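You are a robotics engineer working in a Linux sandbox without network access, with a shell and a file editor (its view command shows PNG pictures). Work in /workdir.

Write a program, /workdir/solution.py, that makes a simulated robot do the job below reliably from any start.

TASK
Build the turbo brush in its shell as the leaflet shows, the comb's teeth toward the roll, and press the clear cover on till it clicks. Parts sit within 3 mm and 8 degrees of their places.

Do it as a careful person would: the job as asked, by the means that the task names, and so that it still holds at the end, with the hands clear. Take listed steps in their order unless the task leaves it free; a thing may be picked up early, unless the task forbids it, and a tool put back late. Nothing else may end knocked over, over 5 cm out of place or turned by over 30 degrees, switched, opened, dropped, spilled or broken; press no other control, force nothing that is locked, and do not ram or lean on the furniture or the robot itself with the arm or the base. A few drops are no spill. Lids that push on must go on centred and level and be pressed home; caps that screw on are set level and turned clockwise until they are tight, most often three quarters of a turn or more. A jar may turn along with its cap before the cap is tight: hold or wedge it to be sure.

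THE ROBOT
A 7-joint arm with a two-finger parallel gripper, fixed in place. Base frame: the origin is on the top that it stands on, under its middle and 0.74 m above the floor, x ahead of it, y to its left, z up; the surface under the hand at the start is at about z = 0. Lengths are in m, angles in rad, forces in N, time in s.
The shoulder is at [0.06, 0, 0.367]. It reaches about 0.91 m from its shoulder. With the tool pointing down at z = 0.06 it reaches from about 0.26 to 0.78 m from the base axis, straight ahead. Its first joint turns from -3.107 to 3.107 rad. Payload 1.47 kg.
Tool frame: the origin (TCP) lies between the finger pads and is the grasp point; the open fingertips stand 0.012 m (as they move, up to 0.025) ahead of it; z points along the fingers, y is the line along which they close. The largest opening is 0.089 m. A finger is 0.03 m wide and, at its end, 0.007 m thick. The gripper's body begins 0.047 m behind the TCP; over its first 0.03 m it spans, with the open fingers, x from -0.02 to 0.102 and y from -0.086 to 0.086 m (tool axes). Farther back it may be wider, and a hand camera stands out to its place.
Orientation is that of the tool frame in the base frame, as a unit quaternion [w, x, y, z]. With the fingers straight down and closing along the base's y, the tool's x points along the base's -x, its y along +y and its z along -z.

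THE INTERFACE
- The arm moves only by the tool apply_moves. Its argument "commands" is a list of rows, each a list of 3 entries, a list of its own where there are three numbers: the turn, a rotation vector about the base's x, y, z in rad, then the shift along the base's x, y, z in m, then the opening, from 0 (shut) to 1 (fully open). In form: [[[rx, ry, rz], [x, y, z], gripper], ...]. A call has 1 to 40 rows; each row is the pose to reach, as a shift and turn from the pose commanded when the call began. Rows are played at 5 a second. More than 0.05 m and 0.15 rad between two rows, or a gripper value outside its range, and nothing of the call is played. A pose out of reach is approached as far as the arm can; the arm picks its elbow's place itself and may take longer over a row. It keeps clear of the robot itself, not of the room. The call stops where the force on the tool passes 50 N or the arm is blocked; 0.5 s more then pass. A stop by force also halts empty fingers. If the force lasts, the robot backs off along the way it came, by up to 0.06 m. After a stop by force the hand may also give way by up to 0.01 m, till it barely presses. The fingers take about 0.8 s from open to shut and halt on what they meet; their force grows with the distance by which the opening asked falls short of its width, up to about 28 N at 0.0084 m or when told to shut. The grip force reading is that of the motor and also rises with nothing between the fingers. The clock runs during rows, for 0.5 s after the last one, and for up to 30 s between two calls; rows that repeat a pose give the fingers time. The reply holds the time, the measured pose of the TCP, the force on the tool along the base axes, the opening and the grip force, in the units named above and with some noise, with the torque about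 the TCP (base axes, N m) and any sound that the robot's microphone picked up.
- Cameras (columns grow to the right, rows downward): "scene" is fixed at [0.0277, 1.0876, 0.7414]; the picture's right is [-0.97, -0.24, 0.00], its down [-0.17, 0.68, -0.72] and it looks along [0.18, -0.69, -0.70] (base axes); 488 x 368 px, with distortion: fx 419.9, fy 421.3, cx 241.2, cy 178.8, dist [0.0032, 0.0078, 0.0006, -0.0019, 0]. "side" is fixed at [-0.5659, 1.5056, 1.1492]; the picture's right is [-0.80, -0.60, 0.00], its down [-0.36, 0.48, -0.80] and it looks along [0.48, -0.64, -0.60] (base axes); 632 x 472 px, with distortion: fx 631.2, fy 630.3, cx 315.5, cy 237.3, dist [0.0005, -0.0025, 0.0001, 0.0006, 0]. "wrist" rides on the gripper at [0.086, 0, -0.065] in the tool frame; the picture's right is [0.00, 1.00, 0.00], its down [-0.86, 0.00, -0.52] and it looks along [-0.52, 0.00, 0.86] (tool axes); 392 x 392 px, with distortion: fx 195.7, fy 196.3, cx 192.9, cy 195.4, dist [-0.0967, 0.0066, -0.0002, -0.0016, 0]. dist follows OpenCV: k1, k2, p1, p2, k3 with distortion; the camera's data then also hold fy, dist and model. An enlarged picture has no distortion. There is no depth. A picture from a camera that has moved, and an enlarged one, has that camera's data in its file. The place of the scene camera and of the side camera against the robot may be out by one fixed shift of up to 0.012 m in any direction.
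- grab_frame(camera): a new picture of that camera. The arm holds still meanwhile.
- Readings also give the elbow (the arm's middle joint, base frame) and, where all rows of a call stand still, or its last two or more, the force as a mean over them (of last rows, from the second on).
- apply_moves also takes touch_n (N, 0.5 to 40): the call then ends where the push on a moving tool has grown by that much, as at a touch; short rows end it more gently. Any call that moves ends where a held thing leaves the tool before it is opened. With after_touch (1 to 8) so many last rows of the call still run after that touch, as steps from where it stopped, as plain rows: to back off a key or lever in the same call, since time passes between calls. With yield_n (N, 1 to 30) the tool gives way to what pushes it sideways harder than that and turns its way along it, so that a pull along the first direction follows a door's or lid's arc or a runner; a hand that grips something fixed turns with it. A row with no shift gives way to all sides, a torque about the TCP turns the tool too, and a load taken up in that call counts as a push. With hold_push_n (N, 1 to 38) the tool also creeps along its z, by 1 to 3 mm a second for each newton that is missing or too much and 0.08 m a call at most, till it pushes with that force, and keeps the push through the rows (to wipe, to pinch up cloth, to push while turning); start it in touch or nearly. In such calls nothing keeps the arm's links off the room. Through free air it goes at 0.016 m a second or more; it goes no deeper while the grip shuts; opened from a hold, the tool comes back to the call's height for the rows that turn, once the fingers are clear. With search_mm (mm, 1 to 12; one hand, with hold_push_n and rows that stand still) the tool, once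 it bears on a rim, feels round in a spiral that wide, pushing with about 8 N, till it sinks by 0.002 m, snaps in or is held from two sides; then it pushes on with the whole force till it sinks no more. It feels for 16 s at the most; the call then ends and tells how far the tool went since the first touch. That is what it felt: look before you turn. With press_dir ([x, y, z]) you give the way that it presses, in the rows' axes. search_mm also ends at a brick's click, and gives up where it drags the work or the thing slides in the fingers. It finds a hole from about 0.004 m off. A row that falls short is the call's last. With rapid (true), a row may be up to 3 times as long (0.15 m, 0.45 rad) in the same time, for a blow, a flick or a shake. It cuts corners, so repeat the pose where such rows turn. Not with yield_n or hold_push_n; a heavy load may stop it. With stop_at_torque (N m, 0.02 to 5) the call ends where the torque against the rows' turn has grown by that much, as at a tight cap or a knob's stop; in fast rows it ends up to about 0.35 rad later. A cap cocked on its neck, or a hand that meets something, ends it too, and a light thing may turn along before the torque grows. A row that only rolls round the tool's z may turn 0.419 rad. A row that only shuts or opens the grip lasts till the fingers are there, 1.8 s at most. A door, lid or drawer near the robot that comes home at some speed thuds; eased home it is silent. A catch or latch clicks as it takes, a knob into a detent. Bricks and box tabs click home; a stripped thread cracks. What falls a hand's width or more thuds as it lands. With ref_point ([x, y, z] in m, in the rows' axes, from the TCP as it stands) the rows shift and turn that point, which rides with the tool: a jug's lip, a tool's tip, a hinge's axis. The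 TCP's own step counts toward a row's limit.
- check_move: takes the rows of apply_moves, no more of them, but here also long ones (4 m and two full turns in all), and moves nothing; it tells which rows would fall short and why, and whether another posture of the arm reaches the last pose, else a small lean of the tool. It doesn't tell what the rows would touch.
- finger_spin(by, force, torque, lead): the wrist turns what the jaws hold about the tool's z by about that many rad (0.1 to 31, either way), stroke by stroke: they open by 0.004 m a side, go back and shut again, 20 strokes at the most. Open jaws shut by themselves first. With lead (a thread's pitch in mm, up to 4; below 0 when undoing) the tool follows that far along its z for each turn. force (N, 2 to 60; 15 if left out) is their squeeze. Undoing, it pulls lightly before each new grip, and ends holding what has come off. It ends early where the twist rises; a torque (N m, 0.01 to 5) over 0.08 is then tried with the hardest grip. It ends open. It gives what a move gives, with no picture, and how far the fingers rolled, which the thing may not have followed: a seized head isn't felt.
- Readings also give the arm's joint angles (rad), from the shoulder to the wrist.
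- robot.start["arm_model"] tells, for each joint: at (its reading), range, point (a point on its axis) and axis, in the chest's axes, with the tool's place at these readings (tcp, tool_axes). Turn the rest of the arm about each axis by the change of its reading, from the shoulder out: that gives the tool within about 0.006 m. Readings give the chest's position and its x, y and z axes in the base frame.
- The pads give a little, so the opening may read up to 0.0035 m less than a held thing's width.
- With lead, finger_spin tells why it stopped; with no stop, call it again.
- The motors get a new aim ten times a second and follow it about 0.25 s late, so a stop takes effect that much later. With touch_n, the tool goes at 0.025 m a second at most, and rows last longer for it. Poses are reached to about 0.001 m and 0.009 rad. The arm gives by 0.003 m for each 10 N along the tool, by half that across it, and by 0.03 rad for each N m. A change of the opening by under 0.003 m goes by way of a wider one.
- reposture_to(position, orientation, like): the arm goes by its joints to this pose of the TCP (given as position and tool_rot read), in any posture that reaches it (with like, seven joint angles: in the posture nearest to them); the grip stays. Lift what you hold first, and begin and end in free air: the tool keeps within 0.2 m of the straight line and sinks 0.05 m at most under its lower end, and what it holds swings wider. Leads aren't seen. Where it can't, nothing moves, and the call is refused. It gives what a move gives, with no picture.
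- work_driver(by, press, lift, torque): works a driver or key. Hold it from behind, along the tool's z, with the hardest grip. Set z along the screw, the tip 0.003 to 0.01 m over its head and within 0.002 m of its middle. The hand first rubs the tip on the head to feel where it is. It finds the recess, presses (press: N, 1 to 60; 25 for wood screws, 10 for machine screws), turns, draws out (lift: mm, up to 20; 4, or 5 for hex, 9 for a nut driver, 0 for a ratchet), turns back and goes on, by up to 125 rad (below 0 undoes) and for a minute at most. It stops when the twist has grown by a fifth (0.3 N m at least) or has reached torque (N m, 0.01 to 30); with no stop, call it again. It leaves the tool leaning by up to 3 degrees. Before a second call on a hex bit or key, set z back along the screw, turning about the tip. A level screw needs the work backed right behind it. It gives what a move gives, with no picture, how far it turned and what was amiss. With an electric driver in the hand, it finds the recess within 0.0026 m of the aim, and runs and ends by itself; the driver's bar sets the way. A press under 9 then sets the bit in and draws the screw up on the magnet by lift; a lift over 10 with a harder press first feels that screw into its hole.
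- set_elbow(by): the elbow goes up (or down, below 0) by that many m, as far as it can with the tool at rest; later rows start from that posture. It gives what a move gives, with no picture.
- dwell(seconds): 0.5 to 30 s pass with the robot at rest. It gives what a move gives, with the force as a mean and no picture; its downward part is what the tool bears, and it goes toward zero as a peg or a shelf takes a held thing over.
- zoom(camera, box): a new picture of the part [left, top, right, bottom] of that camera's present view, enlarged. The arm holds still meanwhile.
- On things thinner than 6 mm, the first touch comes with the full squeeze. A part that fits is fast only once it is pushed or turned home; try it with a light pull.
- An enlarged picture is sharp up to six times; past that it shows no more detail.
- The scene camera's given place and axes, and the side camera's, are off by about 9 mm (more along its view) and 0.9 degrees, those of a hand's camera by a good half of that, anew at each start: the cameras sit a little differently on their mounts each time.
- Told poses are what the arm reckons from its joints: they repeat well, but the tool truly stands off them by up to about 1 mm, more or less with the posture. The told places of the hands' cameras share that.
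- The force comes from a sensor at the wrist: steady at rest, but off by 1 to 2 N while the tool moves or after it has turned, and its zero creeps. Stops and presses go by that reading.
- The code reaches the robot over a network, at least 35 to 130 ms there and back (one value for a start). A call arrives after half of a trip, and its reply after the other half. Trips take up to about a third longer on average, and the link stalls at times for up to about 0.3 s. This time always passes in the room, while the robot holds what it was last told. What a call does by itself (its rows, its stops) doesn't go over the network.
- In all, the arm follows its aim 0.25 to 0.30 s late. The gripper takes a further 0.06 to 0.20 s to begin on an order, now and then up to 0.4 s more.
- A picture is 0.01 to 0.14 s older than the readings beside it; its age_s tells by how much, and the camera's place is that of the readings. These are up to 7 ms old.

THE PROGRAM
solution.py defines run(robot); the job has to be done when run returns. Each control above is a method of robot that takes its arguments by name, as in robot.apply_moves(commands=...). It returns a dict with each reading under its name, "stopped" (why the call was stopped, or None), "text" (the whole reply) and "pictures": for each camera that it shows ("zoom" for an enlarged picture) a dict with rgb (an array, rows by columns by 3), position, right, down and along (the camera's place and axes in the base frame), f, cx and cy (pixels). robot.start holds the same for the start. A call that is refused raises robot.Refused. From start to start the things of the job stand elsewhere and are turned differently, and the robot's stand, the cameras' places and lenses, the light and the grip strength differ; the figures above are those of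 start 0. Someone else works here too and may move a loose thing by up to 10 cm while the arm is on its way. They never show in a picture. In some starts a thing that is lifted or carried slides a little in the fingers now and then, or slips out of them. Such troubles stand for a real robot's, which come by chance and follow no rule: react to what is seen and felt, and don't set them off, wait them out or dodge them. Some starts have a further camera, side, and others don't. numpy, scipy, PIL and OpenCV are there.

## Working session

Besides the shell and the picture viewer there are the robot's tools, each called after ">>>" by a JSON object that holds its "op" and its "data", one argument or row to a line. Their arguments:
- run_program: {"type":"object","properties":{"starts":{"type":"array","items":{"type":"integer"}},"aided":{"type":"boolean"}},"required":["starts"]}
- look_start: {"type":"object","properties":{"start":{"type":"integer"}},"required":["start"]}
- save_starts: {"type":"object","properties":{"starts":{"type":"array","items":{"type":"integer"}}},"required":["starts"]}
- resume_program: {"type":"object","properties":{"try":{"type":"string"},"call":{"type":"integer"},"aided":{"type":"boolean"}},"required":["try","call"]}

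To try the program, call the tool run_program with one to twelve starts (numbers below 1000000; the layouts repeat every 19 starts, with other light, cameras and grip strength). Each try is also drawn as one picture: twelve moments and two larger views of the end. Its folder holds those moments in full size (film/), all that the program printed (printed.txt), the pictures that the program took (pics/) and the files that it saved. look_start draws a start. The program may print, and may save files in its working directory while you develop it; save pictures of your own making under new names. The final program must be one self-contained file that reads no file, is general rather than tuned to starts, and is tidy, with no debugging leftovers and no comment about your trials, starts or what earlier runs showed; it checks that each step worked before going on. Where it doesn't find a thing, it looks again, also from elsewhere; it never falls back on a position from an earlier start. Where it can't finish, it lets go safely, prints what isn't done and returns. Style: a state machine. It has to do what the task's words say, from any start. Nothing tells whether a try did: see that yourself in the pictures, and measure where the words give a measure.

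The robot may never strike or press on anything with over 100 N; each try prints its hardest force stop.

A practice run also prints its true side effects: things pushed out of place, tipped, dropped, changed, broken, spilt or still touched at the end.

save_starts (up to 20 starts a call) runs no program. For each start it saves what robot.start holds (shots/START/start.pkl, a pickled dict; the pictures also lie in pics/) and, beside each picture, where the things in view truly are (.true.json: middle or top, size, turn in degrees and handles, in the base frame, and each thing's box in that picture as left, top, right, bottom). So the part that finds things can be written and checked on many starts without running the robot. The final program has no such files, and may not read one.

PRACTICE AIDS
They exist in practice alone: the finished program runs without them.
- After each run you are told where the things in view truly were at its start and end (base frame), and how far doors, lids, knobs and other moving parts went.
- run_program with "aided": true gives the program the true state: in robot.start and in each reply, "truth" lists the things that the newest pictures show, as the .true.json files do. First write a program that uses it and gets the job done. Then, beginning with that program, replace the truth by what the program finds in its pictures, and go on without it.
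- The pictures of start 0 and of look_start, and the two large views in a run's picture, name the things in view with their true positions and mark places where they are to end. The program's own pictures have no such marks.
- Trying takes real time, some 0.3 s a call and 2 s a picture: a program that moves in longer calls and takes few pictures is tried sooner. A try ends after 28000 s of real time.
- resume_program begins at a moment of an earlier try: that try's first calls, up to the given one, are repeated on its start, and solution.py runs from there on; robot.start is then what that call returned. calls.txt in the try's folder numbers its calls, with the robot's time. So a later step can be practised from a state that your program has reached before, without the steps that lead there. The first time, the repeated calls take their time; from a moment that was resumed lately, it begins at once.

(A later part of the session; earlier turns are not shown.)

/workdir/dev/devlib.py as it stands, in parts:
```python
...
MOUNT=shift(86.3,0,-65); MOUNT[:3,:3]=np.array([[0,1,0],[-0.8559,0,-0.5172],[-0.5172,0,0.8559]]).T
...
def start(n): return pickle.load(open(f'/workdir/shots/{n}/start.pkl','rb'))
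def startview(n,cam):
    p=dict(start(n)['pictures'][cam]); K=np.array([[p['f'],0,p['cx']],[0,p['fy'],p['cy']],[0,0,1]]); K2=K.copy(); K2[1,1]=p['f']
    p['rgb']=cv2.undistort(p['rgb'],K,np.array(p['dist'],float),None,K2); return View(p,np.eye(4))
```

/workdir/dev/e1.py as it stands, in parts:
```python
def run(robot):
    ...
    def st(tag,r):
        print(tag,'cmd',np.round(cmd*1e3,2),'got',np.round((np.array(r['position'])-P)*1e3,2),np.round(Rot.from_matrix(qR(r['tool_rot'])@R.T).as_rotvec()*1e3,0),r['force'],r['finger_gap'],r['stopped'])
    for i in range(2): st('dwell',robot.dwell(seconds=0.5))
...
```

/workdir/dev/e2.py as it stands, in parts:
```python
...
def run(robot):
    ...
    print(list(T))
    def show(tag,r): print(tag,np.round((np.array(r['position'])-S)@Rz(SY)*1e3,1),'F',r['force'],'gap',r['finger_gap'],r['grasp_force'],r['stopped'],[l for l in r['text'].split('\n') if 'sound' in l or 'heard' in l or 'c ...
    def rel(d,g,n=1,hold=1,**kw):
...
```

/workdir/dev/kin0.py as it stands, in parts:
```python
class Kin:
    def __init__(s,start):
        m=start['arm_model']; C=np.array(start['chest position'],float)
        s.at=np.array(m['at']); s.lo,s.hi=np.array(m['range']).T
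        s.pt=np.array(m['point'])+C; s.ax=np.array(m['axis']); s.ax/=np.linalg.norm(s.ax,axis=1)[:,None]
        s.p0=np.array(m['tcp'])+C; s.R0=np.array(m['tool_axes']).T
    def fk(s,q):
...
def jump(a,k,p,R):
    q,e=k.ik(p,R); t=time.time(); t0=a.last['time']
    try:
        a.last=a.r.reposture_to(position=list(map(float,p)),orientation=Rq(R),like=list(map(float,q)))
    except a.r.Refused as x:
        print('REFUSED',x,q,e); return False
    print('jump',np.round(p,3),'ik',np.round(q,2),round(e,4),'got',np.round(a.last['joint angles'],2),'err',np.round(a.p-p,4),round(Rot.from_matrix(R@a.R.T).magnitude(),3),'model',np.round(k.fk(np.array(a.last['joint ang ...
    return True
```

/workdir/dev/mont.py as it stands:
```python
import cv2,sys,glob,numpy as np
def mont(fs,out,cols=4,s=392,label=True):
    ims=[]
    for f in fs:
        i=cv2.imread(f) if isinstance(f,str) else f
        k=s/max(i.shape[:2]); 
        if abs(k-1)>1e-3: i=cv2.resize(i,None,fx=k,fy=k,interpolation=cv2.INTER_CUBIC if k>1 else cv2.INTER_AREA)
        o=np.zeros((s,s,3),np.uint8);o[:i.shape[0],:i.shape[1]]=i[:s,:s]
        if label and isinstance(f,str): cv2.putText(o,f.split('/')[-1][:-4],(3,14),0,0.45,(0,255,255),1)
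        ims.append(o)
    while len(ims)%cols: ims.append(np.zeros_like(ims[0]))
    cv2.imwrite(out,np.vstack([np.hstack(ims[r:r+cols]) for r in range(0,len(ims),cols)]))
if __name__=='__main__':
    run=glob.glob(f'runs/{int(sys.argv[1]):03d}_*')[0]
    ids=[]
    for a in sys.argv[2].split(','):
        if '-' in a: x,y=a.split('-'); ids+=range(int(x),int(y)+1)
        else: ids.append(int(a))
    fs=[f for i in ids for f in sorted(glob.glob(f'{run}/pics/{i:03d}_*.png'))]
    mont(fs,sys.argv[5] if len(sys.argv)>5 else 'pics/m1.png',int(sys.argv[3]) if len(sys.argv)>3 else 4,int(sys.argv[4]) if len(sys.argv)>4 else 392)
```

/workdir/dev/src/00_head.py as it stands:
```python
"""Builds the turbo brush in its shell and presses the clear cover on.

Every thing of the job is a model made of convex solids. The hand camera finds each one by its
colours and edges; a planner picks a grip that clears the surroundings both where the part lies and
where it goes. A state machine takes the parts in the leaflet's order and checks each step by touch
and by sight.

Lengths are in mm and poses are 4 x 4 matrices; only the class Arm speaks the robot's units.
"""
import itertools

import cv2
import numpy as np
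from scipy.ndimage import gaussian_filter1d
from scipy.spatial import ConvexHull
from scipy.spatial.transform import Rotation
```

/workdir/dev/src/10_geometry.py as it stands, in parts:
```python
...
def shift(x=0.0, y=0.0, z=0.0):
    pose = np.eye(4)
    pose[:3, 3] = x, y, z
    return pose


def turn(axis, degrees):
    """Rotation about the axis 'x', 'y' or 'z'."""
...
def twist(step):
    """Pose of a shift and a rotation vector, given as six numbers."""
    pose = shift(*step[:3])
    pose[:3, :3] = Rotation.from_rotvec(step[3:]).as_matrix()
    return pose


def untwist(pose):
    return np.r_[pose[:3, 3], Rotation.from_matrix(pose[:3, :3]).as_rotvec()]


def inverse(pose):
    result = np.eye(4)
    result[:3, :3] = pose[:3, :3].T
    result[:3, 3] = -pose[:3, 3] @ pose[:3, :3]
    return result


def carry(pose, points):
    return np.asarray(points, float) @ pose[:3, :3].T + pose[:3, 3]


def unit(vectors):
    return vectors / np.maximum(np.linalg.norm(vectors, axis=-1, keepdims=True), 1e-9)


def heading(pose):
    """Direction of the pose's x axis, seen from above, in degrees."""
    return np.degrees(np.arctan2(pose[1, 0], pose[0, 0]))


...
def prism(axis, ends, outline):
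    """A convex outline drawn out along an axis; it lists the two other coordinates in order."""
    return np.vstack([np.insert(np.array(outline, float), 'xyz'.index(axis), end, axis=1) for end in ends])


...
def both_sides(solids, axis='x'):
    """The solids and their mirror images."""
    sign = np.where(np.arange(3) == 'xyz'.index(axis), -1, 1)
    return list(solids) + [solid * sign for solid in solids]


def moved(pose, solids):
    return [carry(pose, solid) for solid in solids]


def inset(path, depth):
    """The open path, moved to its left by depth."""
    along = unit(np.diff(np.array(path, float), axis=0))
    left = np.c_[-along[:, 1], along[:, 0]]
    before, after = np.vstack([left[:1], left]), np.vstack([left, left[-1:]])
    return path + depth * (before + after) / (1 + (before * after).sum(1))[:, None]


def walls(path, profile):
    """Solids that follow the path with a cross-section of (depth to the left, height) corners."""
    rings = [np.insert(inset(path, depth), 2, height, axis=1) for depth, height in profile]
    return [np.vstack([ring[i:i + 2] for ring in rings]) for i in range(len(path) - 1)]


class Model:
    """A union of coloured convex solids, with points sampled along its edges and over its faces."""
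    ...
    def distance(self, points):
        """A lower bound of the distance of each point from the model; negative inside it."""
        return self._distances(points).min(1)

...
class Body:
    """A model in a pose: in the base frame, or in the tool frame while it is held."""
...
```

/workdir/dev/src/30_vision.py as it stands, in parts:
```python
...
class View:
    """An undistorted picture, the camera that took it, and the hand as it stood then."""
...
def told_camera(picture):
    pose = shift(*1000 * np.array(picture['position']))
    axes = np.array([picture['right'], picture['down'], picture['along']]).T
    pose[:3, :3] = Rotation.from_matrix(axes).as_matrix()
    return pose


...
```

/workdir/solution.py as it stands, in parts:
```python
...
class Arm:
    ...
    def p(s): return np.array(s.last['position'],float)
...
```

View /workdir/pics/m1.png

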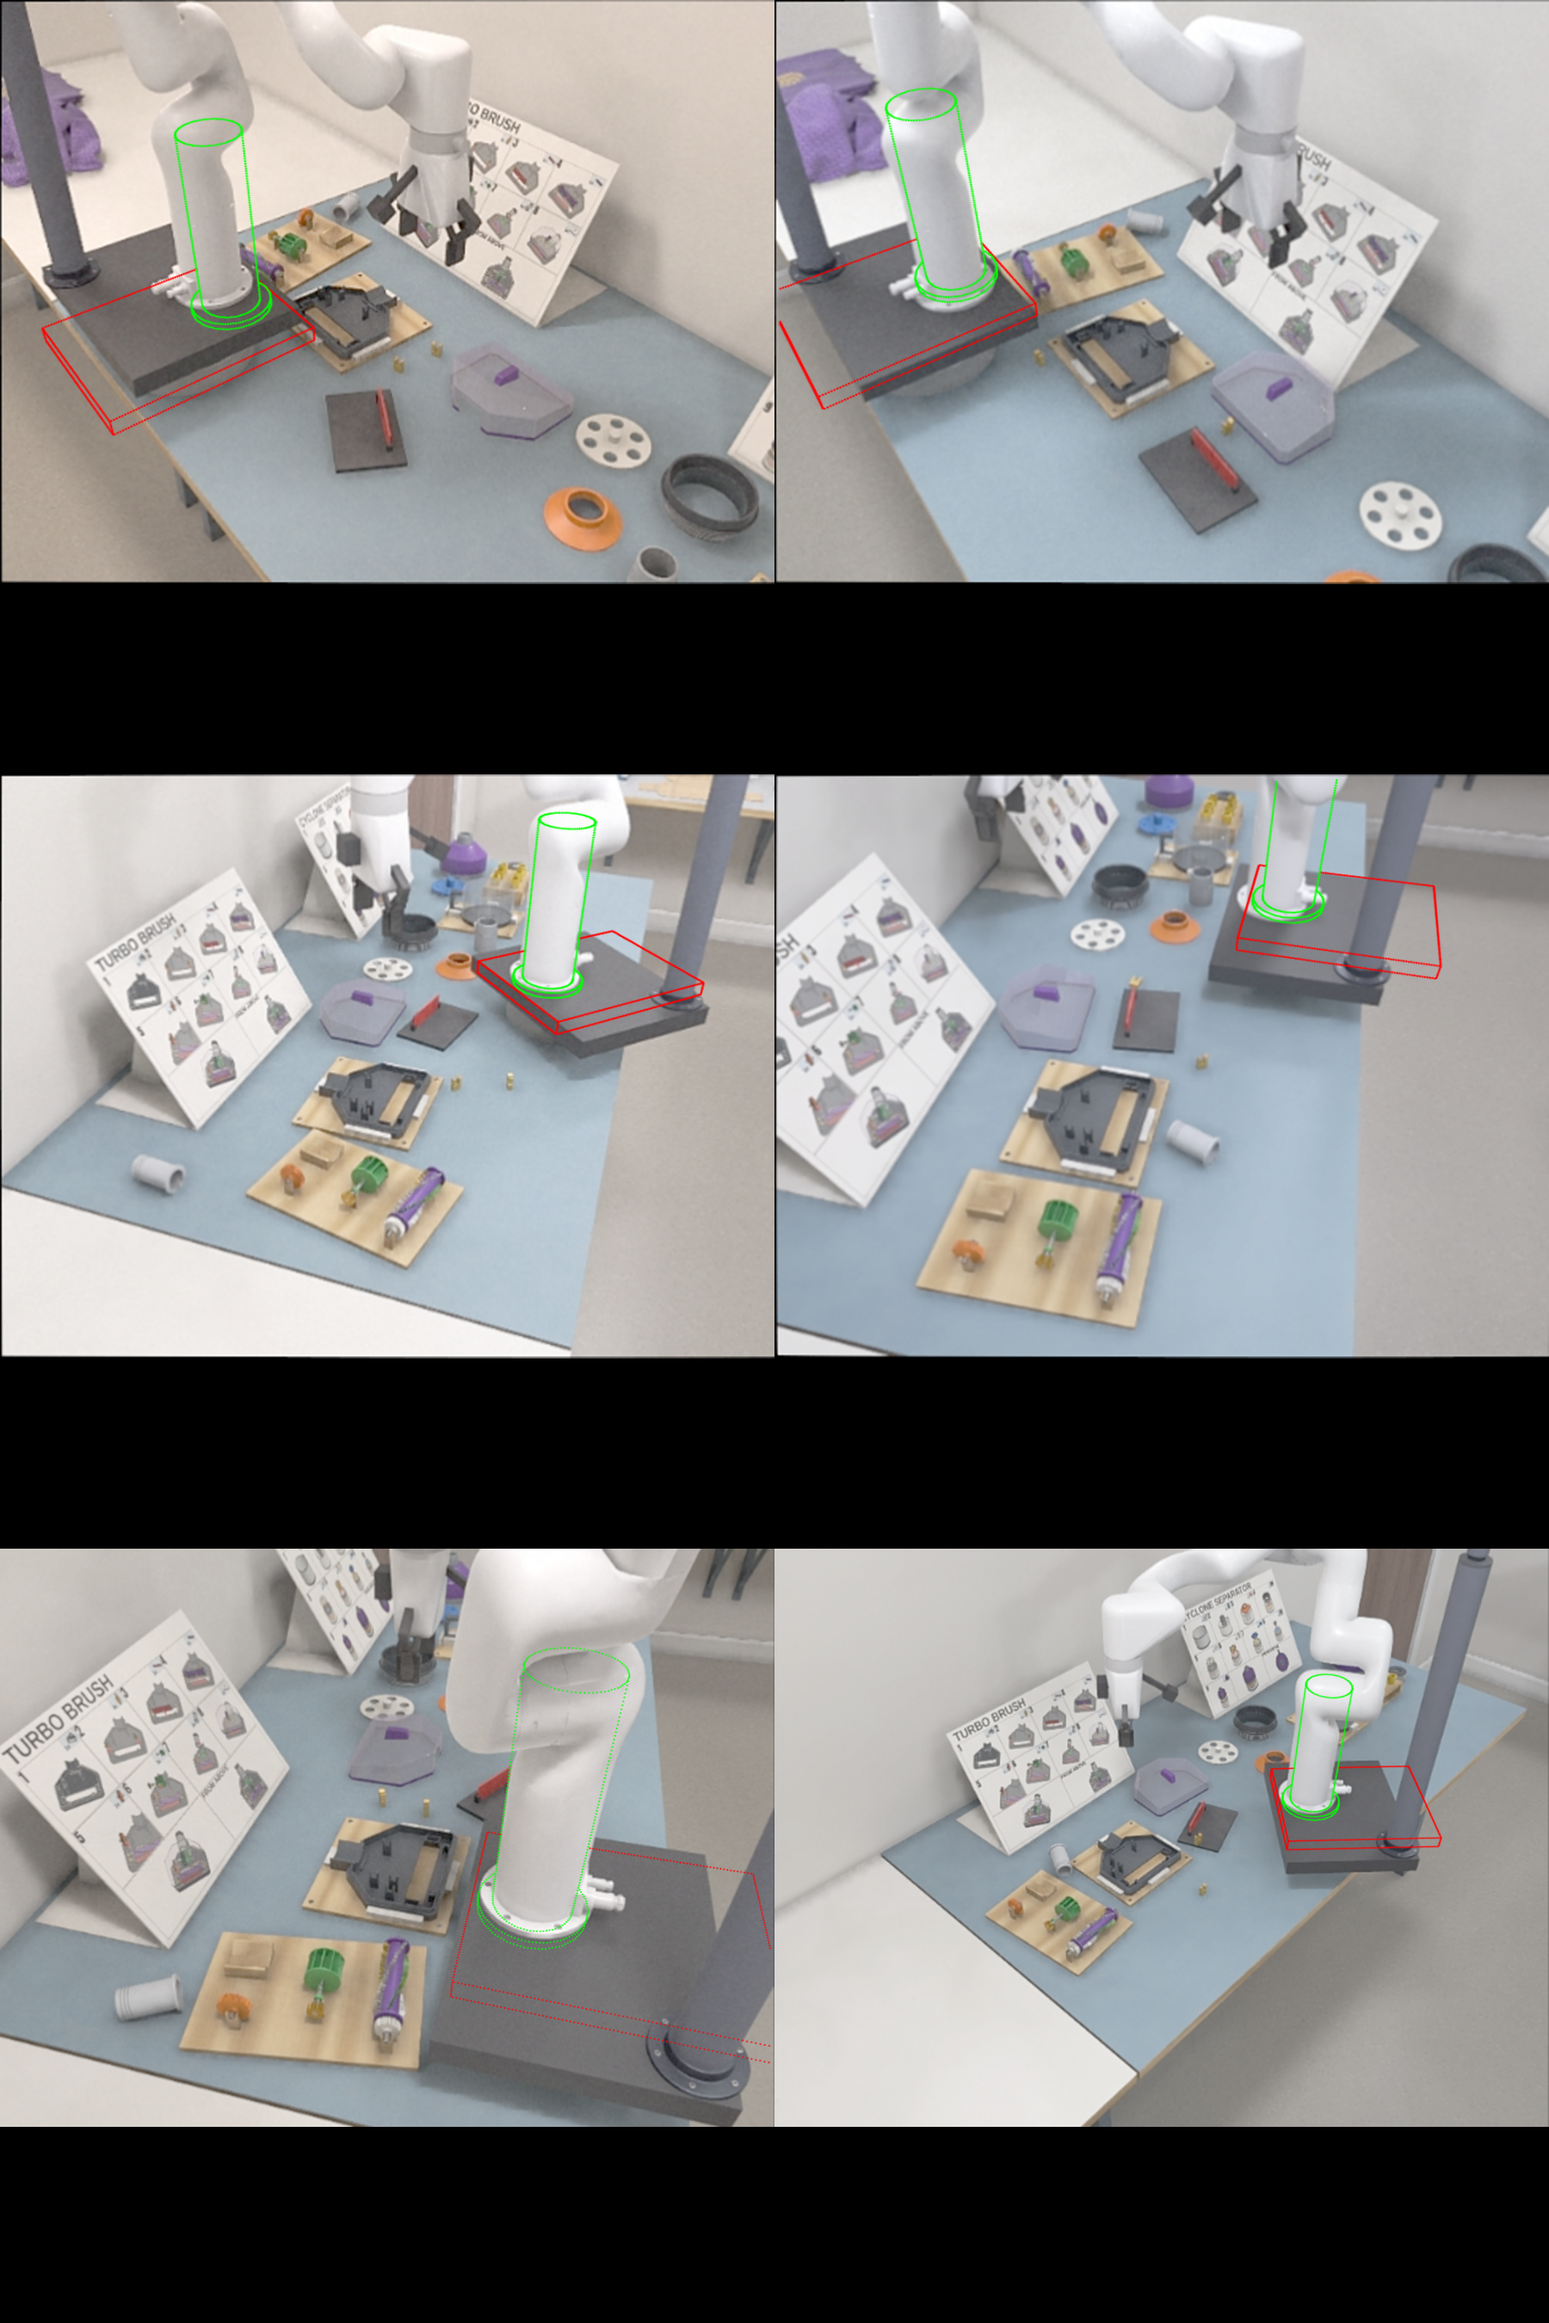

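```bash
cd /workdir/dev/src; cat > 20_models.py <<'EOF'


# ---------------------------------------------------------------------------------------------
# The things of the job and the robot's hand. The shell's y points to its neck, z = 0 is the table.
# ---------------------------------------------------------------------------------------------

def fork(thickness, width, notch, foot, seat, top, chamfer):
    """An upright with a notch for an axle along x."""
    ends = (-thickness / 2, thickness / 2)
    prong = [(notch / 2, foot), (width / 2, foot), (width / 2, top), (notch / 2 + chamfer, top), (notch / 2, top - 3)]
    return both_sides([prism('x', ends, prong)], 'y') + [box(ends, (-notch / 2, notch / 2), (foot, seat))]


def comb_holder(foot):
    cheek = prism('x', (45.4, 50.5), [(2, foot), (4.5, foot), (4.5, foot + 13), (3.3, foot + 13), (2, foot + 10.3)])
    return both_sides([cheek], 'y') + [box((50.5, 53.5), (-4.5, 4.5), (foot, foot + 13))]


def neck_cradle(foot, top):
    """A trough along y."""
    ends = (-18.8, 18.8)
    cheek = prism('y', ends, [(7.3, foot), (21.9, foot), (21.9, top), (18.8, top), (7.3, top - 11.5)])
    return both_sides([cheek]) + [box((-7.3, 7.3), ends, (foot, top - 11.5))]


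def make_shell():
    path = np.array([(0, -82), (78, -82), (86, -74), (86, 10), (36, 54), (21.9, 54)])
    inner = inset(path, 6.25)
    half = walls(path, [(0, 9), (0, 21), (4.5, 21), (4.5, 9)]) + walls(path, [(4.5, 9), (4.5, 26.9), (6.25, 26.9), (6.25, 9)])
    half += [prism('z', (9, 13), [*inner[:3], (79.75, -59), (0, -59)]), box((61.15, 79.75), (-59, -33), (9, 13)),
             prism('z', (9, 13), [(0, -33), (79.75, -33), *inner[3:5], (0, inner[4, 1])])]
    socket = (both_sides([prism('y', (-10.9, 10.9), [(4.3, 13), (6.2, 13), (6.2, 20), (4.3, 18)])])
              + both_sides([prism('x', (-6.2, 6.2), [(8.4, 13), (10.9, 13), (10.9, 20), (8.4, 17.5)])], 'y'))
    half += moved(shift(67.3, -46), socket) + moved(shift(0, -69), comb_holder(13))
    solids = both_sides(half) + moved(shift(0, 63.15), neck_cradle(9, 28.9)) + [box((-19.7, 19.7), (37.3, 39.1), (13, 16.8))]
    for x, y in (-67, -16), (-45.5, -16), (-45.5, 11), (22.8, 11):
        solids += moved(shift(x, y), fork(4, 12.7, 6.8, 13, 32.7, 42, 1.75))
    return Model(3.0, dark=solids)


def make_cover():
    path = np.array([(0, -68), (78, -68), (86, -60), (86, 24), (36, 68), (23, 68)])
    roof = (30.6, 31.8, 44.8, 44)
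    dome = [(side * x, y, z) for (x, y), top in zip(path[1:], roof) for side in (-1, 1) for z in (6, top)]
    handle = prism('x', (-6.8, 6.8), [(-25.3, 37.2), (17.7, 43.8), (13.7, 58), (-21.8, 58)])
    return Model(3.0, clear=[np.array(dome)], purple=[handle], rim=both_sides(walls(path, [(0, 0), (0, 6), (2.2, 6), (2.2, 0)])))


def finger_reach(gap):
    """How far the fingertips stand ahead of the tool's origin."""
    return np.sqrt(55 ** 2 - (gap / 2 - 9) ** 2) - 29.9


@functools.lru_cache(maxsize=None)
def hand_model(gap):
    """The fingers at this opening, their links and the gripper's body, in the tool frame."""
    y, z = gap / 2, finger_reach(gap)
    finger = [box((-15.5, 15.5), (y, y + 7.4), (z - 39, z)), box((-9, 9), (y, y + 14.3), (z - 39, z - 9)),
              prism('x', (-15.5, 15.5), [(y + 2, z - 39), (y + 14, z - 39), (y + 18, z - 46), (27, -78), (13, -78)]),
              prism('x', (-9, 9), [(y + 14, z - 39), (y + 34, z - 57), (y + 42, z - 70), (45, -95), (20, -76)])]
    housing = np.vstack([box((-20, 20), (-42, 42), (-47,)), box((-37, 37), (-50, 50), (-85, -150))])
    return Model(12.0, dark=both_sides(finger, 'y') + [housing, box((-60, -37), (-17, 17), (-120, -80))],
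                 clear=[box((70, 102), (-17, 17), (-100, -47)), box((30, 80), (-8, 8), (-150, -90)), rod('z', (-290, -150), 96, 8)])


SHELL = make_shell()
SHELL_BOARD = Model(4.0, wood=[box((-99.8, 99.8), (-97.8, 95.7), (0, 8.6))],
                    white=both_sides([box((86.7, 96.4), (-65.9, 7.8), (8.6, 17.5))])
                    + [box((-29.8, 29.8), (-92.5, -82.7), (8.6, 17.5)), box((-18, 18), (82.2, 91.8), (8.6, 17.5))])
AXLE_BOARD = Model(4.0, wood=[box((-85, 85), (-130, 130), (0, 9))] + moved(shift(36, 77), neck_cradle(9, 28))
                   + [solid for x, y in ((-67.3, -95), (67.3, -95), (-31.2, -15), (37.2, -15), (-55.7, 75), (-34.2, 75))
                      for solid in moved(shift(x, y), fork(4, 12.7, 6.8, 9, 31, 37, 1.75))])
COMB_BOARD = Model(4.0, dark=[box((-75, 75), (-78, 22), (0, 9))] + both_sides(comb_holder(9)))
LEAFLET = Model(15.0, white=[prism('x', (-210, 210), [(-96, 0), (96, 265), (96, 0)])])
STAND = Model(12.0, dark=[box((-140, 140), (-205, 205), (68, 100)), rod('z', (0, 68), 200, 12)],
              white=[carry(shift(60), rod('z', (100, 420), 130, 12))])

BLOCK = Model(1.2, brass=fork(8, 16, 6.7, 0, 12, 25, 2.8))
COMB = Model(1.8, red=[box((-49.8, 49.8), (-1.5, 1.5), (0, 30))]
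             + [prism('x', (x - 1.1, x + 1.1), [(1, 12.3), (5.3, 15), (1, 22.5)]) for x in range(-40, 41, 5)])
ROLL = Model(2.0, steel=[rod('x', (-73.8, 73.8), 5.8, 16)],
             white=[rod('x', (-60.1, -52), 27.2), rod('x', (-63.1, -48), 10.8, 16)],
             purple=[rod('x', (-48.1, -45), 32.1, 28), rod('x', (-45, 56.9), 21, 24), rod('x', (56.9, 60), 32.1, 28),
                     rod('x', (60, 63.1), 10.8, 16)])
GEAR = Model(1.5, steel=[rod('x', (-14.6, 14.6), 5.8, 16)], orange=[rod('x', (-8.35, 8.35), 10.8, 16), rod('x', (-4, 4), 37.6, 32)])
TURBINE = Model(2.0, steel=[rod('x', (-35.6, 44.4), 5.8, 16)], brass=[rod('x', (-43.6, -35.6), 19.3)],
                green=[rod('x', (-26.4, -22.3), 10.8, 16), rod('x', (0.3, 32.4), 42.9, 32), rod('x', (32.4, 36.4), 10.8, 16)])
NECK = Model(2.0, grey=[rod('x', (-33, -28.7), 41, 32), rod('x', (-28.7, 33), 35, 32)],
             mark=[rod('x', (-33.1, 33.1), 30, 32)] + [rod('x', (x, x + 1.3), 35.6, 32) for x in (19, 23, 27)])
COVER = make_cover()
EOF
sed -i 's/^import itertools/import functools\nimport itertools/' 00_head.py
cat > 40_arm.py <<'EOF'


# ---------------------------------------------------------------------------------------------
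# The arm
# ---------------------------------------------------------------------------------------------

FULL_GAP = 89.0
POINTING_DOWN = turn('y', 180)


class Setback(Exception):
    """A step did not go as planned."""


class Arm:
    """Kinematics, moves and pictures."""

    def __init__(self, robot):
        self.robot = robot
        model, chest = robot.start['arm_model'], np.array(robot.start['chest position'])
        self.rest, self.axes = np.array(model['at']), unit(np.array(model['axis']))
        self.low, self.high = np.array(model['range']).T
        self.pivots = 1000 * (np.array(model['point']) + chest)
        self.rest_tool = shift(*1000 * (np.array(model['tcp']) + chest))
        self.rest_tool[:3, :3] = Rotation.from_matrix(np.array(model['tool_axes']).T).as_matrix()
        self.reading = robot.dwell(seconds=1.0)
        self.lens = robot.grab_frame(camera='wrist')['pictures']['wrist']
        self.mount = inverse(self.tool) @ told_camera(self.lens)
        self.camera_error = np.eye(4)
        self.aim, self.opening, self.heard = self.tool, FULL_GAP, ''

    @property
    def tool(self):
        w, x, y, z = self.reading['tool_rot']
        pose = shift(*1000 * np.array(self.reading['position']))
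        pose[:3, :3] = Rotation.from_quat([x, y, z, w]).as_matrix()
        return pose

    @property
    def joints(self):
        return np.array(self.reading['joint angles'])

    @property
    def gap(self):
        return 1000 * self.reading['finger_gap']

    def forward(self, joints):
        """The tool's pose, and a point and the direction of each joint's axis."""
        turns = Rotation.from_rotvec(self.axes * (joints - self.rest)[:, None]).as_matrix()
        links = np.tile(np.eye(4), (7, 1, 1))
        links[:, :3, :3], links[:, :3, 3] = turns, self.pivots - np.einsum('nij,nj->ni', turns, self.pivots)
        links = np.array(list(itertools.accumulate(links, np.matmul)))
        pivots = np.einsum('nij,nj->ni', links[:, :3, :3], self.pivots) + links[:, :3, 3]
        return links[-1] @ self.rest_tool, pivots, np.einsum('nij,nj->ni', links[:, :3, :3], self.axes)

    def solve(self, pose, seed=None):
        """Joint angles that reach the pose with room to spare, or None."""
        wrist = carry(pose, (0, 0, -270)) - self.pivots[1]
        if np.linalg.norm(wrist) > 725:
            return None
        if seed is not None:
            return self._converge(pose, seed, seed[2])
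        bearing = np.arctan2(wrist[1], wrist[0])
        local = turn('z', -np.degrees(bearing)) @ pose
        for roll in 0, np.sign(local[1, 2]) * 1.3, np.sign(local[1, 2]) * 2.6:
            guess = np.array([bearing, 0.3, 0, 2.0, roll, 0.9, 0])
            spin = self.forward(guess)[0][:3, :3].T @ pose[:3, :3]
            guess[6] = np.arctan2(spin[1, 0] - spin[0, 1], spin[0, 0] + spin[1, 1])
            joints = self._converge(pose, guess, 0.0, wrap=True)
            if joints is not None:
                return joints
        return None

    def _converge(self, pose, joints, swivel, wrap=False):
        joints, last = joints.copy(), np.inf
        for count in range(40):
            tool, pivots, axes = self.forward(joints)
            miss = np.r_[pose[:3, 3] - tool[:3, 3], 300 * Rotation.from_matrix(pose[:3, :3] @ tool[:3, :3].T).as_rotvec()]
            size = np.linalg.norm(miss)
            if size < 0.5:
                return joints
            if count > 6 and size > 0.97 * last:
                return None
            last = size
            rates = np.vstack([np.cross(axes, tool[:3, 3] - pivots).T, 300 * axes.T, [0, 0, 6, 0, 0, 0, 0]])
            step = np.linalg.solve(rates.T @ rates + (2 + size) * np.eye(7), rates.T @ np.r_[miss, 6 * (swivel - joints[2])])
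            joints += step * min(1, 0.5 / np.abs(step).max())
            if wrap and count < 6:
                joints[6] = (joints[6] + np.pi) % (2 * np.pi) - np.pi
            joints = np.clip(joints, self.low + 0.04, self.high - 0.04)
        return None

    def _note(self, reading):
        self.reading = reading
        self.heard += ' '.join(line for line in reading['text'].splitlines() if line.startswith('heard'))

    def swing(self, pose, joints):
        """A long move by the joints, through free air."""
        x, y, z, w = Rotation.from_matrix(pose[:3, :3]).as_quat().tolist()
        try:
            self._note(self.robot.reposture_to(position=(pose[:3, 3] / 1000).tolist(), orientation=[w, x, y, z], like=joints.tolist()))
        except self.robot.Refused as refusal:
            raise Setback(f'the arm cannot get there ({refusal})') from None
        self.aim = pose
        if self.reading['stopped'] or np.linalg.norm(self.tool[:3, 3] - pose[:3, 3]) > 5:
            self.aim = self.tool
            raise Setback('the arm was stopped on its way')

    def rows(self, poses, pace):
        """Rows that lead along straight lines through the poses, at pace mm a row."""
        rows, last = [], self.aim
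        for pose in poses:
            step = untwist(inverse(last) @ pose)
            count = int(np.ceil(max(np.linalg.norm(step[:3]) / pace, np.linalg.norm(step[3:]) / min(0.12, pace / 60), 1e-3)))
            for part in np.arange(1, count + 1) / count:
                between = last @ twist(part * step)
                spin = Rotation.from_matrix(between[:3, :3] @ self.aim[:3, :3].T).as_rotvec()
                rows.append([spin.tolist(), ((between[:3, 3] - self.aim[:3, 3]) / 1000).tolist(), self.opening / FULL_GAP])
            last = pose
        return rows

    def move(self, *poses, pace=20.0, **guards):
        """Moves along straight lines; tells whether something stopped the move."""
        rows = self.rows(poses, pace)
        while len(rows) > 39:
            pace *= 1.3
            rows = self.rows(poses, pace)
        self._note(self.robot.apply_moves(commands=rows + rows[-1:], **guards))
        stopped = bool(self.reading['stopped'])
        self.aim = poses[-1].copy()
        if stopped or guards.get('hold_push_n') or np.linalg.norm(self.tool[:3, 3] - self.aim[:3, 3]) > 4:
            self.aim[:3, 3] = self.tool[:3, 3]
        if np.linalg.norm(untwist(inverse(self.aim) @ self.tool)[3:]) > 0.02:
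            self.aim = self.tool
        return stopped

    def set_gap(self, opening):
        self.opening = float(np.clip(opening, 0, FULL_GAP))
        self._note(self.robot.apply_moves(commands=[[[0, 0, 0], [0, 0, 0], self.opening / FULL_GAP]] * 2))

    def wait(self):
        self._note(self.robot.dwell(seconds=0.5))

    def pixels(self, points):
        """Where the hand camera's plain picture shows the points."""
        local = carry(inverse(self.tool @ self.mount @ self.camera_error), points)
        flat = np.clip(local[:, :2] / np.maximum(local[:, 2:], 1), -1.3, 1.3)
        square = (flat ** 2).sum(1, keepdims=True)
        flat = flat * (1 + self.lens['dist'][0] * square + self.lens['dist'][1] * square ** 2)
        return flat * [self.lens['f'], self.lens['fy']] + [self.lens['cx'], self.lens['cy']]

    def zoom(self, middle, side):
        """An enlarged square of the hand camera's picture."""
        size = self.lens['rgb'].shape[0]
        side = int(np.clip(side, size / 6, size))
        left, top = (int(corner) for corner in np.clip(np.array(middle) - side / 2, 0, size - side))
        picture = self.robot.zoom(camera='wrist', box=[left, top, left + side, top + side])['pictures']['zoom']
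        hand = Body(hand_model(round(self.gap)), np.eye(4), held=True)
        return View(picture, self.camera_error, told_camera(picture) @ inverse(self.mount), hand)

    def picture_of(self, points, margin=1.2):
        pixels = np.clip(self.pixels(points), 0, self.lens['rgb'].shape[0])
        return self.zoom((pixels.min(0) + pixels.max(0)) / 2, margin * np.ptp(pixels, axis=0).max())
EOF
cd ..; cat >> devlib.py <<'EOF'
class FakeRobot:
    def __init__(s,n): s.start=start(n)
    def dwell(s,**k): return s.start
    def grab_frame(s,**k): return s.start
def fakearm(n):
    a=Arm(FakeRobot(n)); a.mount=MOUNT; return a
EOF
python3 - <<'EOF'
from devlib import *
a=fakearm(3)
t=time.time();n=0
for lean in (-40,-30,-20,-10,0,10,20,30,45,60):
    ok=[]
    for r in range(100,950,10):
        n+=1
        q=a.solve(shift(60+r,0,55)@turn('y',-lean)@turn('z',90)@POINTING_DOWN)
        if q is not None: ok.append((r,q))
    print(lean,ok[0][0],ok[-1][0],len(ok),(ok[-1][0]-ok[0][0])//10+1,ok[0][1],ok[-1][1])
print((time.time()-t)/n)
for lean in (5,10,20,35,60):
    ok=[]
    for r in range(100,950,10):
        q=a.solve(shift(60+r,0,55)@turn('x',lean)@turn('z',90)@POINTING_DOWN)
        if q is not None: ok.append((r,q))
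    print('side',lean,ok[0][0],ok[-1][0],len(ok),(ok[-1][0]-ok[0][0])//10+1,ok[0][1],ok[8][1],ok[-1][1])
print([y for y in range(-180,180,2) if a.solve(shift(460,0,55)@turn('z',y)@POINTING_DOWN) is None])
EOF
```

```text
-40 100 540 45 45 [-0.    0.26 -0.    2.89 -0.    0.69  1.57] [-0.    1.38  0.    0.63 -0.    1.82  1.57]
-30 100 580 49 49 [-0.    0.13 -0.    3.04 -0.    0.5   1.57] [-0.    1.31  0.    0.74 -0.    1.62  1.57]
-20 130 630 51 51 [-0.    0.06 -0.    3.1  -0.    0.33  1.57] [-0.    1.36  0.    0.62 -0.    1.51  1.57]
-10 170 670 51 51 [-0.    0.06 -0.    3.11 -0.    0.14  1.57] [-0.    1.3   0.    0.73 -0.    1.29  1.57]
0 100 720 62 63 [ 0.29  0.17 -0.05  3.    2.84  0.03 -1.03] [-0.    1.41  0.    0.56 -0.    1.18  1.57]
10 230 760 54 54 [ 0.1   0.27 -0.04  2.71  3.    0.01 -1.37] [-0.    1.44  0.    0.55  0.    0.98  1.57]
20 260 790 54 54 [-0.    0.48 -0.    3.11 -0.   -0.79  1.57] [-0.    1.41  0.    0.67  0.    0.71  1.57]
30 240 820 59 59 [-0.    0.88 -0.    3.12 -0.   -1.38  1.57] [-0.    1.49  0.    0.62  0.    0.51  1.57]
45 310 840 54 54 [-0.    1.06  0.    2.91 -0.   -1.61  1.57] [-0.    1.52  0.    0.72  0.    0.11  1.57]
60 420 840 43 43 [-0.    1.14  0.    2.58 -0.   -1.62  1.57] [-0.    1.63  0.    0.72 -0.   -0.25  1.57]
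0.0017386478536269244
side 5 100 720 63 63 [ 0.35  0.1  -0.01  3.09  2.35  0.12 -0.45] [ 0.33  0.15 -0.02  2.98  1.73  0.09  0.15] [-0.03  1.42  0.    0.54  0.09  1.19  1.51]
side 10 120 720 61 61 [ 0.22  0.07  0.01  3.11  1.98  0.18 -0.18] [0.14 0.14 0.02 2.96 1.49 0.17 0.24] [-0.05  1.47  0.    0.45  0.18  1.23  1.46]
side 20 130 710 59 59 [-0.09  0.05 -0.01  3.12  1.54  0.35 -0.07] [-0.11  0.15  0.04  2.93  1.31  0.35  0.2 ] [-0.11  1.37  0.01  0.65  0.37  1.18  1.31]
side 35 100 700 61 61 [-0.63  0.15  0.01  3.09  1.08  0.56 -0.16] [-0.44  0.21  0.02  2.92  1.13  0.61  0.02] [-0.19  1.46  0.    0.54  0.62  1.32  1.17]
side 60 100 660 57 57 [-1.02  0.52  0.    2.8   0.62  0.9  -0.12] [-0.77  0.54  0.    2.66  0.83  1.01 -0.05] [-0.31  1.52  0.01  0.6   0.96  1.53  0.95]
[-4, -2, 0, 2, 4]
```

```bash
cd /workdir/dev; cat > e3.py <<'EOF'
def view_pose(target, distance, yaw, tilt):
    pose = turn('z', yaw) @ turn('y', tilt) @ POINTING_DOWN
    sight = np.array([-np.sin(np.radians(20)), 0, np.cos(np.radians(20))])
    pose[:3, 3] = target - pose[:3, :3] @ (np.array([86, 0, -65]) + distance * sight)
    return pose
def run(robot):
    arm=Arm(robot); print(arm.mount)
    T=[t for t in robot.start['truth'] if t['name']=='turbo brush shell']
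    if T: S=shift(*np.array(T[0]['centre'])*[1e3,1e3,0])@turn('z',T[0]['yaw'])
    else:
        L=[t for t in robot.start['truth'] if t['name']=='turbo brush leaflet']; C=[t for t in robot.start['truth'] if t['name']=='red comb'][0]
        S=shift(532,-167)@turn('z',-45) if C['centre'][1]<0 else shift(455,208)
    def go(p):
        for k in range(8):
            q=p.copy(); d=q[:2,3]-[60,0]; r=np.linalg.norm(d); q[:2,3]=[60,0]+d/r*(r+np.clip(430-r,-30*k,30*k))
            if STAND.distance(carry(q,hand_model(89).cloud)).min()<40: continue
            j=arm.solve(q)
            if j is not None and abs(j[4])<2:
                arm.swing(q,j); arm.wait(); print('at',k,np.round(q[:3,3]),np.round(j,2),np.round(arm.joints,2),arm.reading['time']); return True
        print('no view')
    arm.move(shift(0,0,60)@arm.aim)
    for x,y,s in ((-220,0,90),(-70,30,-90),(70,0,90),(220,30,-90)):
        if not go(view_pose(carry(S,(x,y,0)),430,heading(S)+s,15)): continue
        for v in (70,185):
            for u in (70,196,322): arm.zoom((u,v),140)
    for s in (45,135,225,315):
        if go(view_pose(carry(S,(0,0,15)),270,heading(S)+s,-5)): arm.picture_of(carry(S,SHELL_BOARD.corners),1.05)
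EOF
cat src/*.py e3.py > ../solution.py
```

```text
(no output)
```

>>> {"op": "run_program", "data": {
  "starts": [5],
  "aided": true
}}

```text
start 5: the program ran to its end; ended at 46 s after 47 calls; force stops 0; side effects: none; picture: runs/015_start5/film.png
truly, at the start (base frame, m): red comb middle [0.142, -0.337, 0.024], turned -120.0 degrees; bearing block middle [0.238, -0.252, 0.013], turned 14.0 degrees; bearing block middle [0.311, -0.26, 0.013], turned 24.0 degrees; small brush roll middle [0.2, 0.112, 0.034], turned -81.0 degrees; green turbine middle [0.279, 0.126, 0.034], turned -81.0 degrees; orange gear middle [0.361, 0.183, 0.034], turned -81.0 degrees; hose neck middle [0.465, 0.187, 0.019], turned 121.0 degrees; clear turbo brush cover middle [0.319, -0.4, 0.029], turned 90.0 degrees; comb board middle [0.116, -0.322, 0.011], turned -120.0 degrees; turbo brush shell middle [0.258, -0.105, 0.026], turned -90.0 degrees; white cone deck middle [0.382, -0.56, 0.01], turned -90.0 degrees; turbo brush leaflet middle [0.586, -0.105, 0.133], turned -90.0 degrees; orange dust skirt middle [0.242, -0.62, 0.014], turned -90.0 degrees
truly, at the end (base frame, m): red comb middle [0.142, -0.337, 0.024], turned -120.0 degrees; bearing block middle [0.238, -0.252, 0.013], turned 14.0 degrees; bearing block middle [0.311, -0.26, 0.013], turned 24.0 degrees; small brush roll middle [0.2, 0.112, 0.034], turned -81.0 degrees; green turbine middle [0.279, 0.126, 0.034], turned -81.0 degrees; orange gear middle [0.361, 0.183, 0.034], turned -81.0 degrees; hose neck middle [0.465, 0.187, 0.019], turned 121.0 degrees; clear turbo brush cover middle [0.319, -0.4, 0.029], turned 90.0 degrees; turbo brush shell middle [0.258, -0.105, 0.026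], turned -90.0 degrees; axle board middle [0.293, 0.127, 0.019], turned -81.0 degrees; turbo brush leaflet middle [0.586, -0.105, 0.133], turned -90.0 degrees; comb board middle [0.116, -0.322, 0.011], turned -120.0 degrees
[[-8.96818402e-05 -8.56706680e-01 -5.15803894e-01  8.66014268e+01]
 [ 9.99999991e-01 -2.37467551e-05 -1.34426739e-04 -6.26798573e-01]
 [ 1.02915617e-04 -5.15803901e-01  8.56706674e-01 -6.49000000e+01]
 [ 0.00000000e+00  0.00000000e+00  0.00000000e+00  1.00000000e+00]]
at 0 [287. 115. 343.] [ 0.37 -0.55  0.01  2.47  0.1   1.47 -2.79] [ 0.4  -0.56 -0.02  2.48  0.09  1.47 -2.78] 10.5
at 0 [259. -35. 343.] [-0.25 -1.35  0.    2.91  0.07  1.33 -0.26] [-0.24 -1.35  0.    2.91  0.06  1.33 -0.25] 15.6
at 0 [ 287. -175.  343.] [-0.53 -0.46 -0.01  2.4  -0.14  1.42  2.64] [-0.56 -0.45  0.01  2.4  -0.13  1.42  2.62] 21.1
at 0 [ 259. -325.  343.] [-1.17 -0.4   0.02  2.42  0.29  1.02 -1.29] [-1.13 -0.4  -0.01  2.43  0.27  1.02 -1.27] 27.7
at 1 [ 269. -102.  202.] [-0.43 -0.79 -0.    3.09 -0.05  0.77 -2.76] [-0.42 -0.79 -0.01  3.08 -0.06  0.77 -2.75] 31.6
at 0 [ 242. -121.  202.] [-0.66 -0.79  0.01  3.07  0.12  0.86  1.62] [-0.67 -0.8   0.02  3.07  0.13  0.86  1.61] 38.4
at 0 [ 274. -121.  202.] [-0.53 -0.53  0.    2.9   0.03  0.86  0.23] [-0.52 -0.53 -0.    2.9   0.02  0.85  0.24] 41.9
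at 0 [274. -89. 202.] [-0.33 -0.65 -0.    2.98 -0.11  0.85 -1.04] [-0.34 -0.66  0.01  2.99 -0.1   0.85 -1.05] 45.4
```

```bash
cd /workdir/dev; python3 - <<'EOF'
s=open('e3.py').read()
s=s.replace("arm=Arm(robot); print(arm.mount)","arm=Arm(robot); m=lambda M: np.round(untwist(inverse(shift(86,0,-65)@turn('y',-31.1)@turn('z',90))@M)*[1,1,1,1e3,1e3,1e3],2); print('mount',m(arm.mount))")
s=s.replace("arm.picture_of(carry(S,SHELL_BOARD.corners),1.05)","print('mount',m(inverse(arm.tool)@arm.picture_of(carry(S,SHELL_BOARD.corners),1.05).told))")
s=s.replace("print('at',k,np.round(q[:3,3]),np.round(j,2),np.round(arm.joints,2),arm.reading['time']); ","")
open('e3.py','w').write(s)
EOF
cat src/*.py e3.py > ../solution.py
```

```text
(no output)
```

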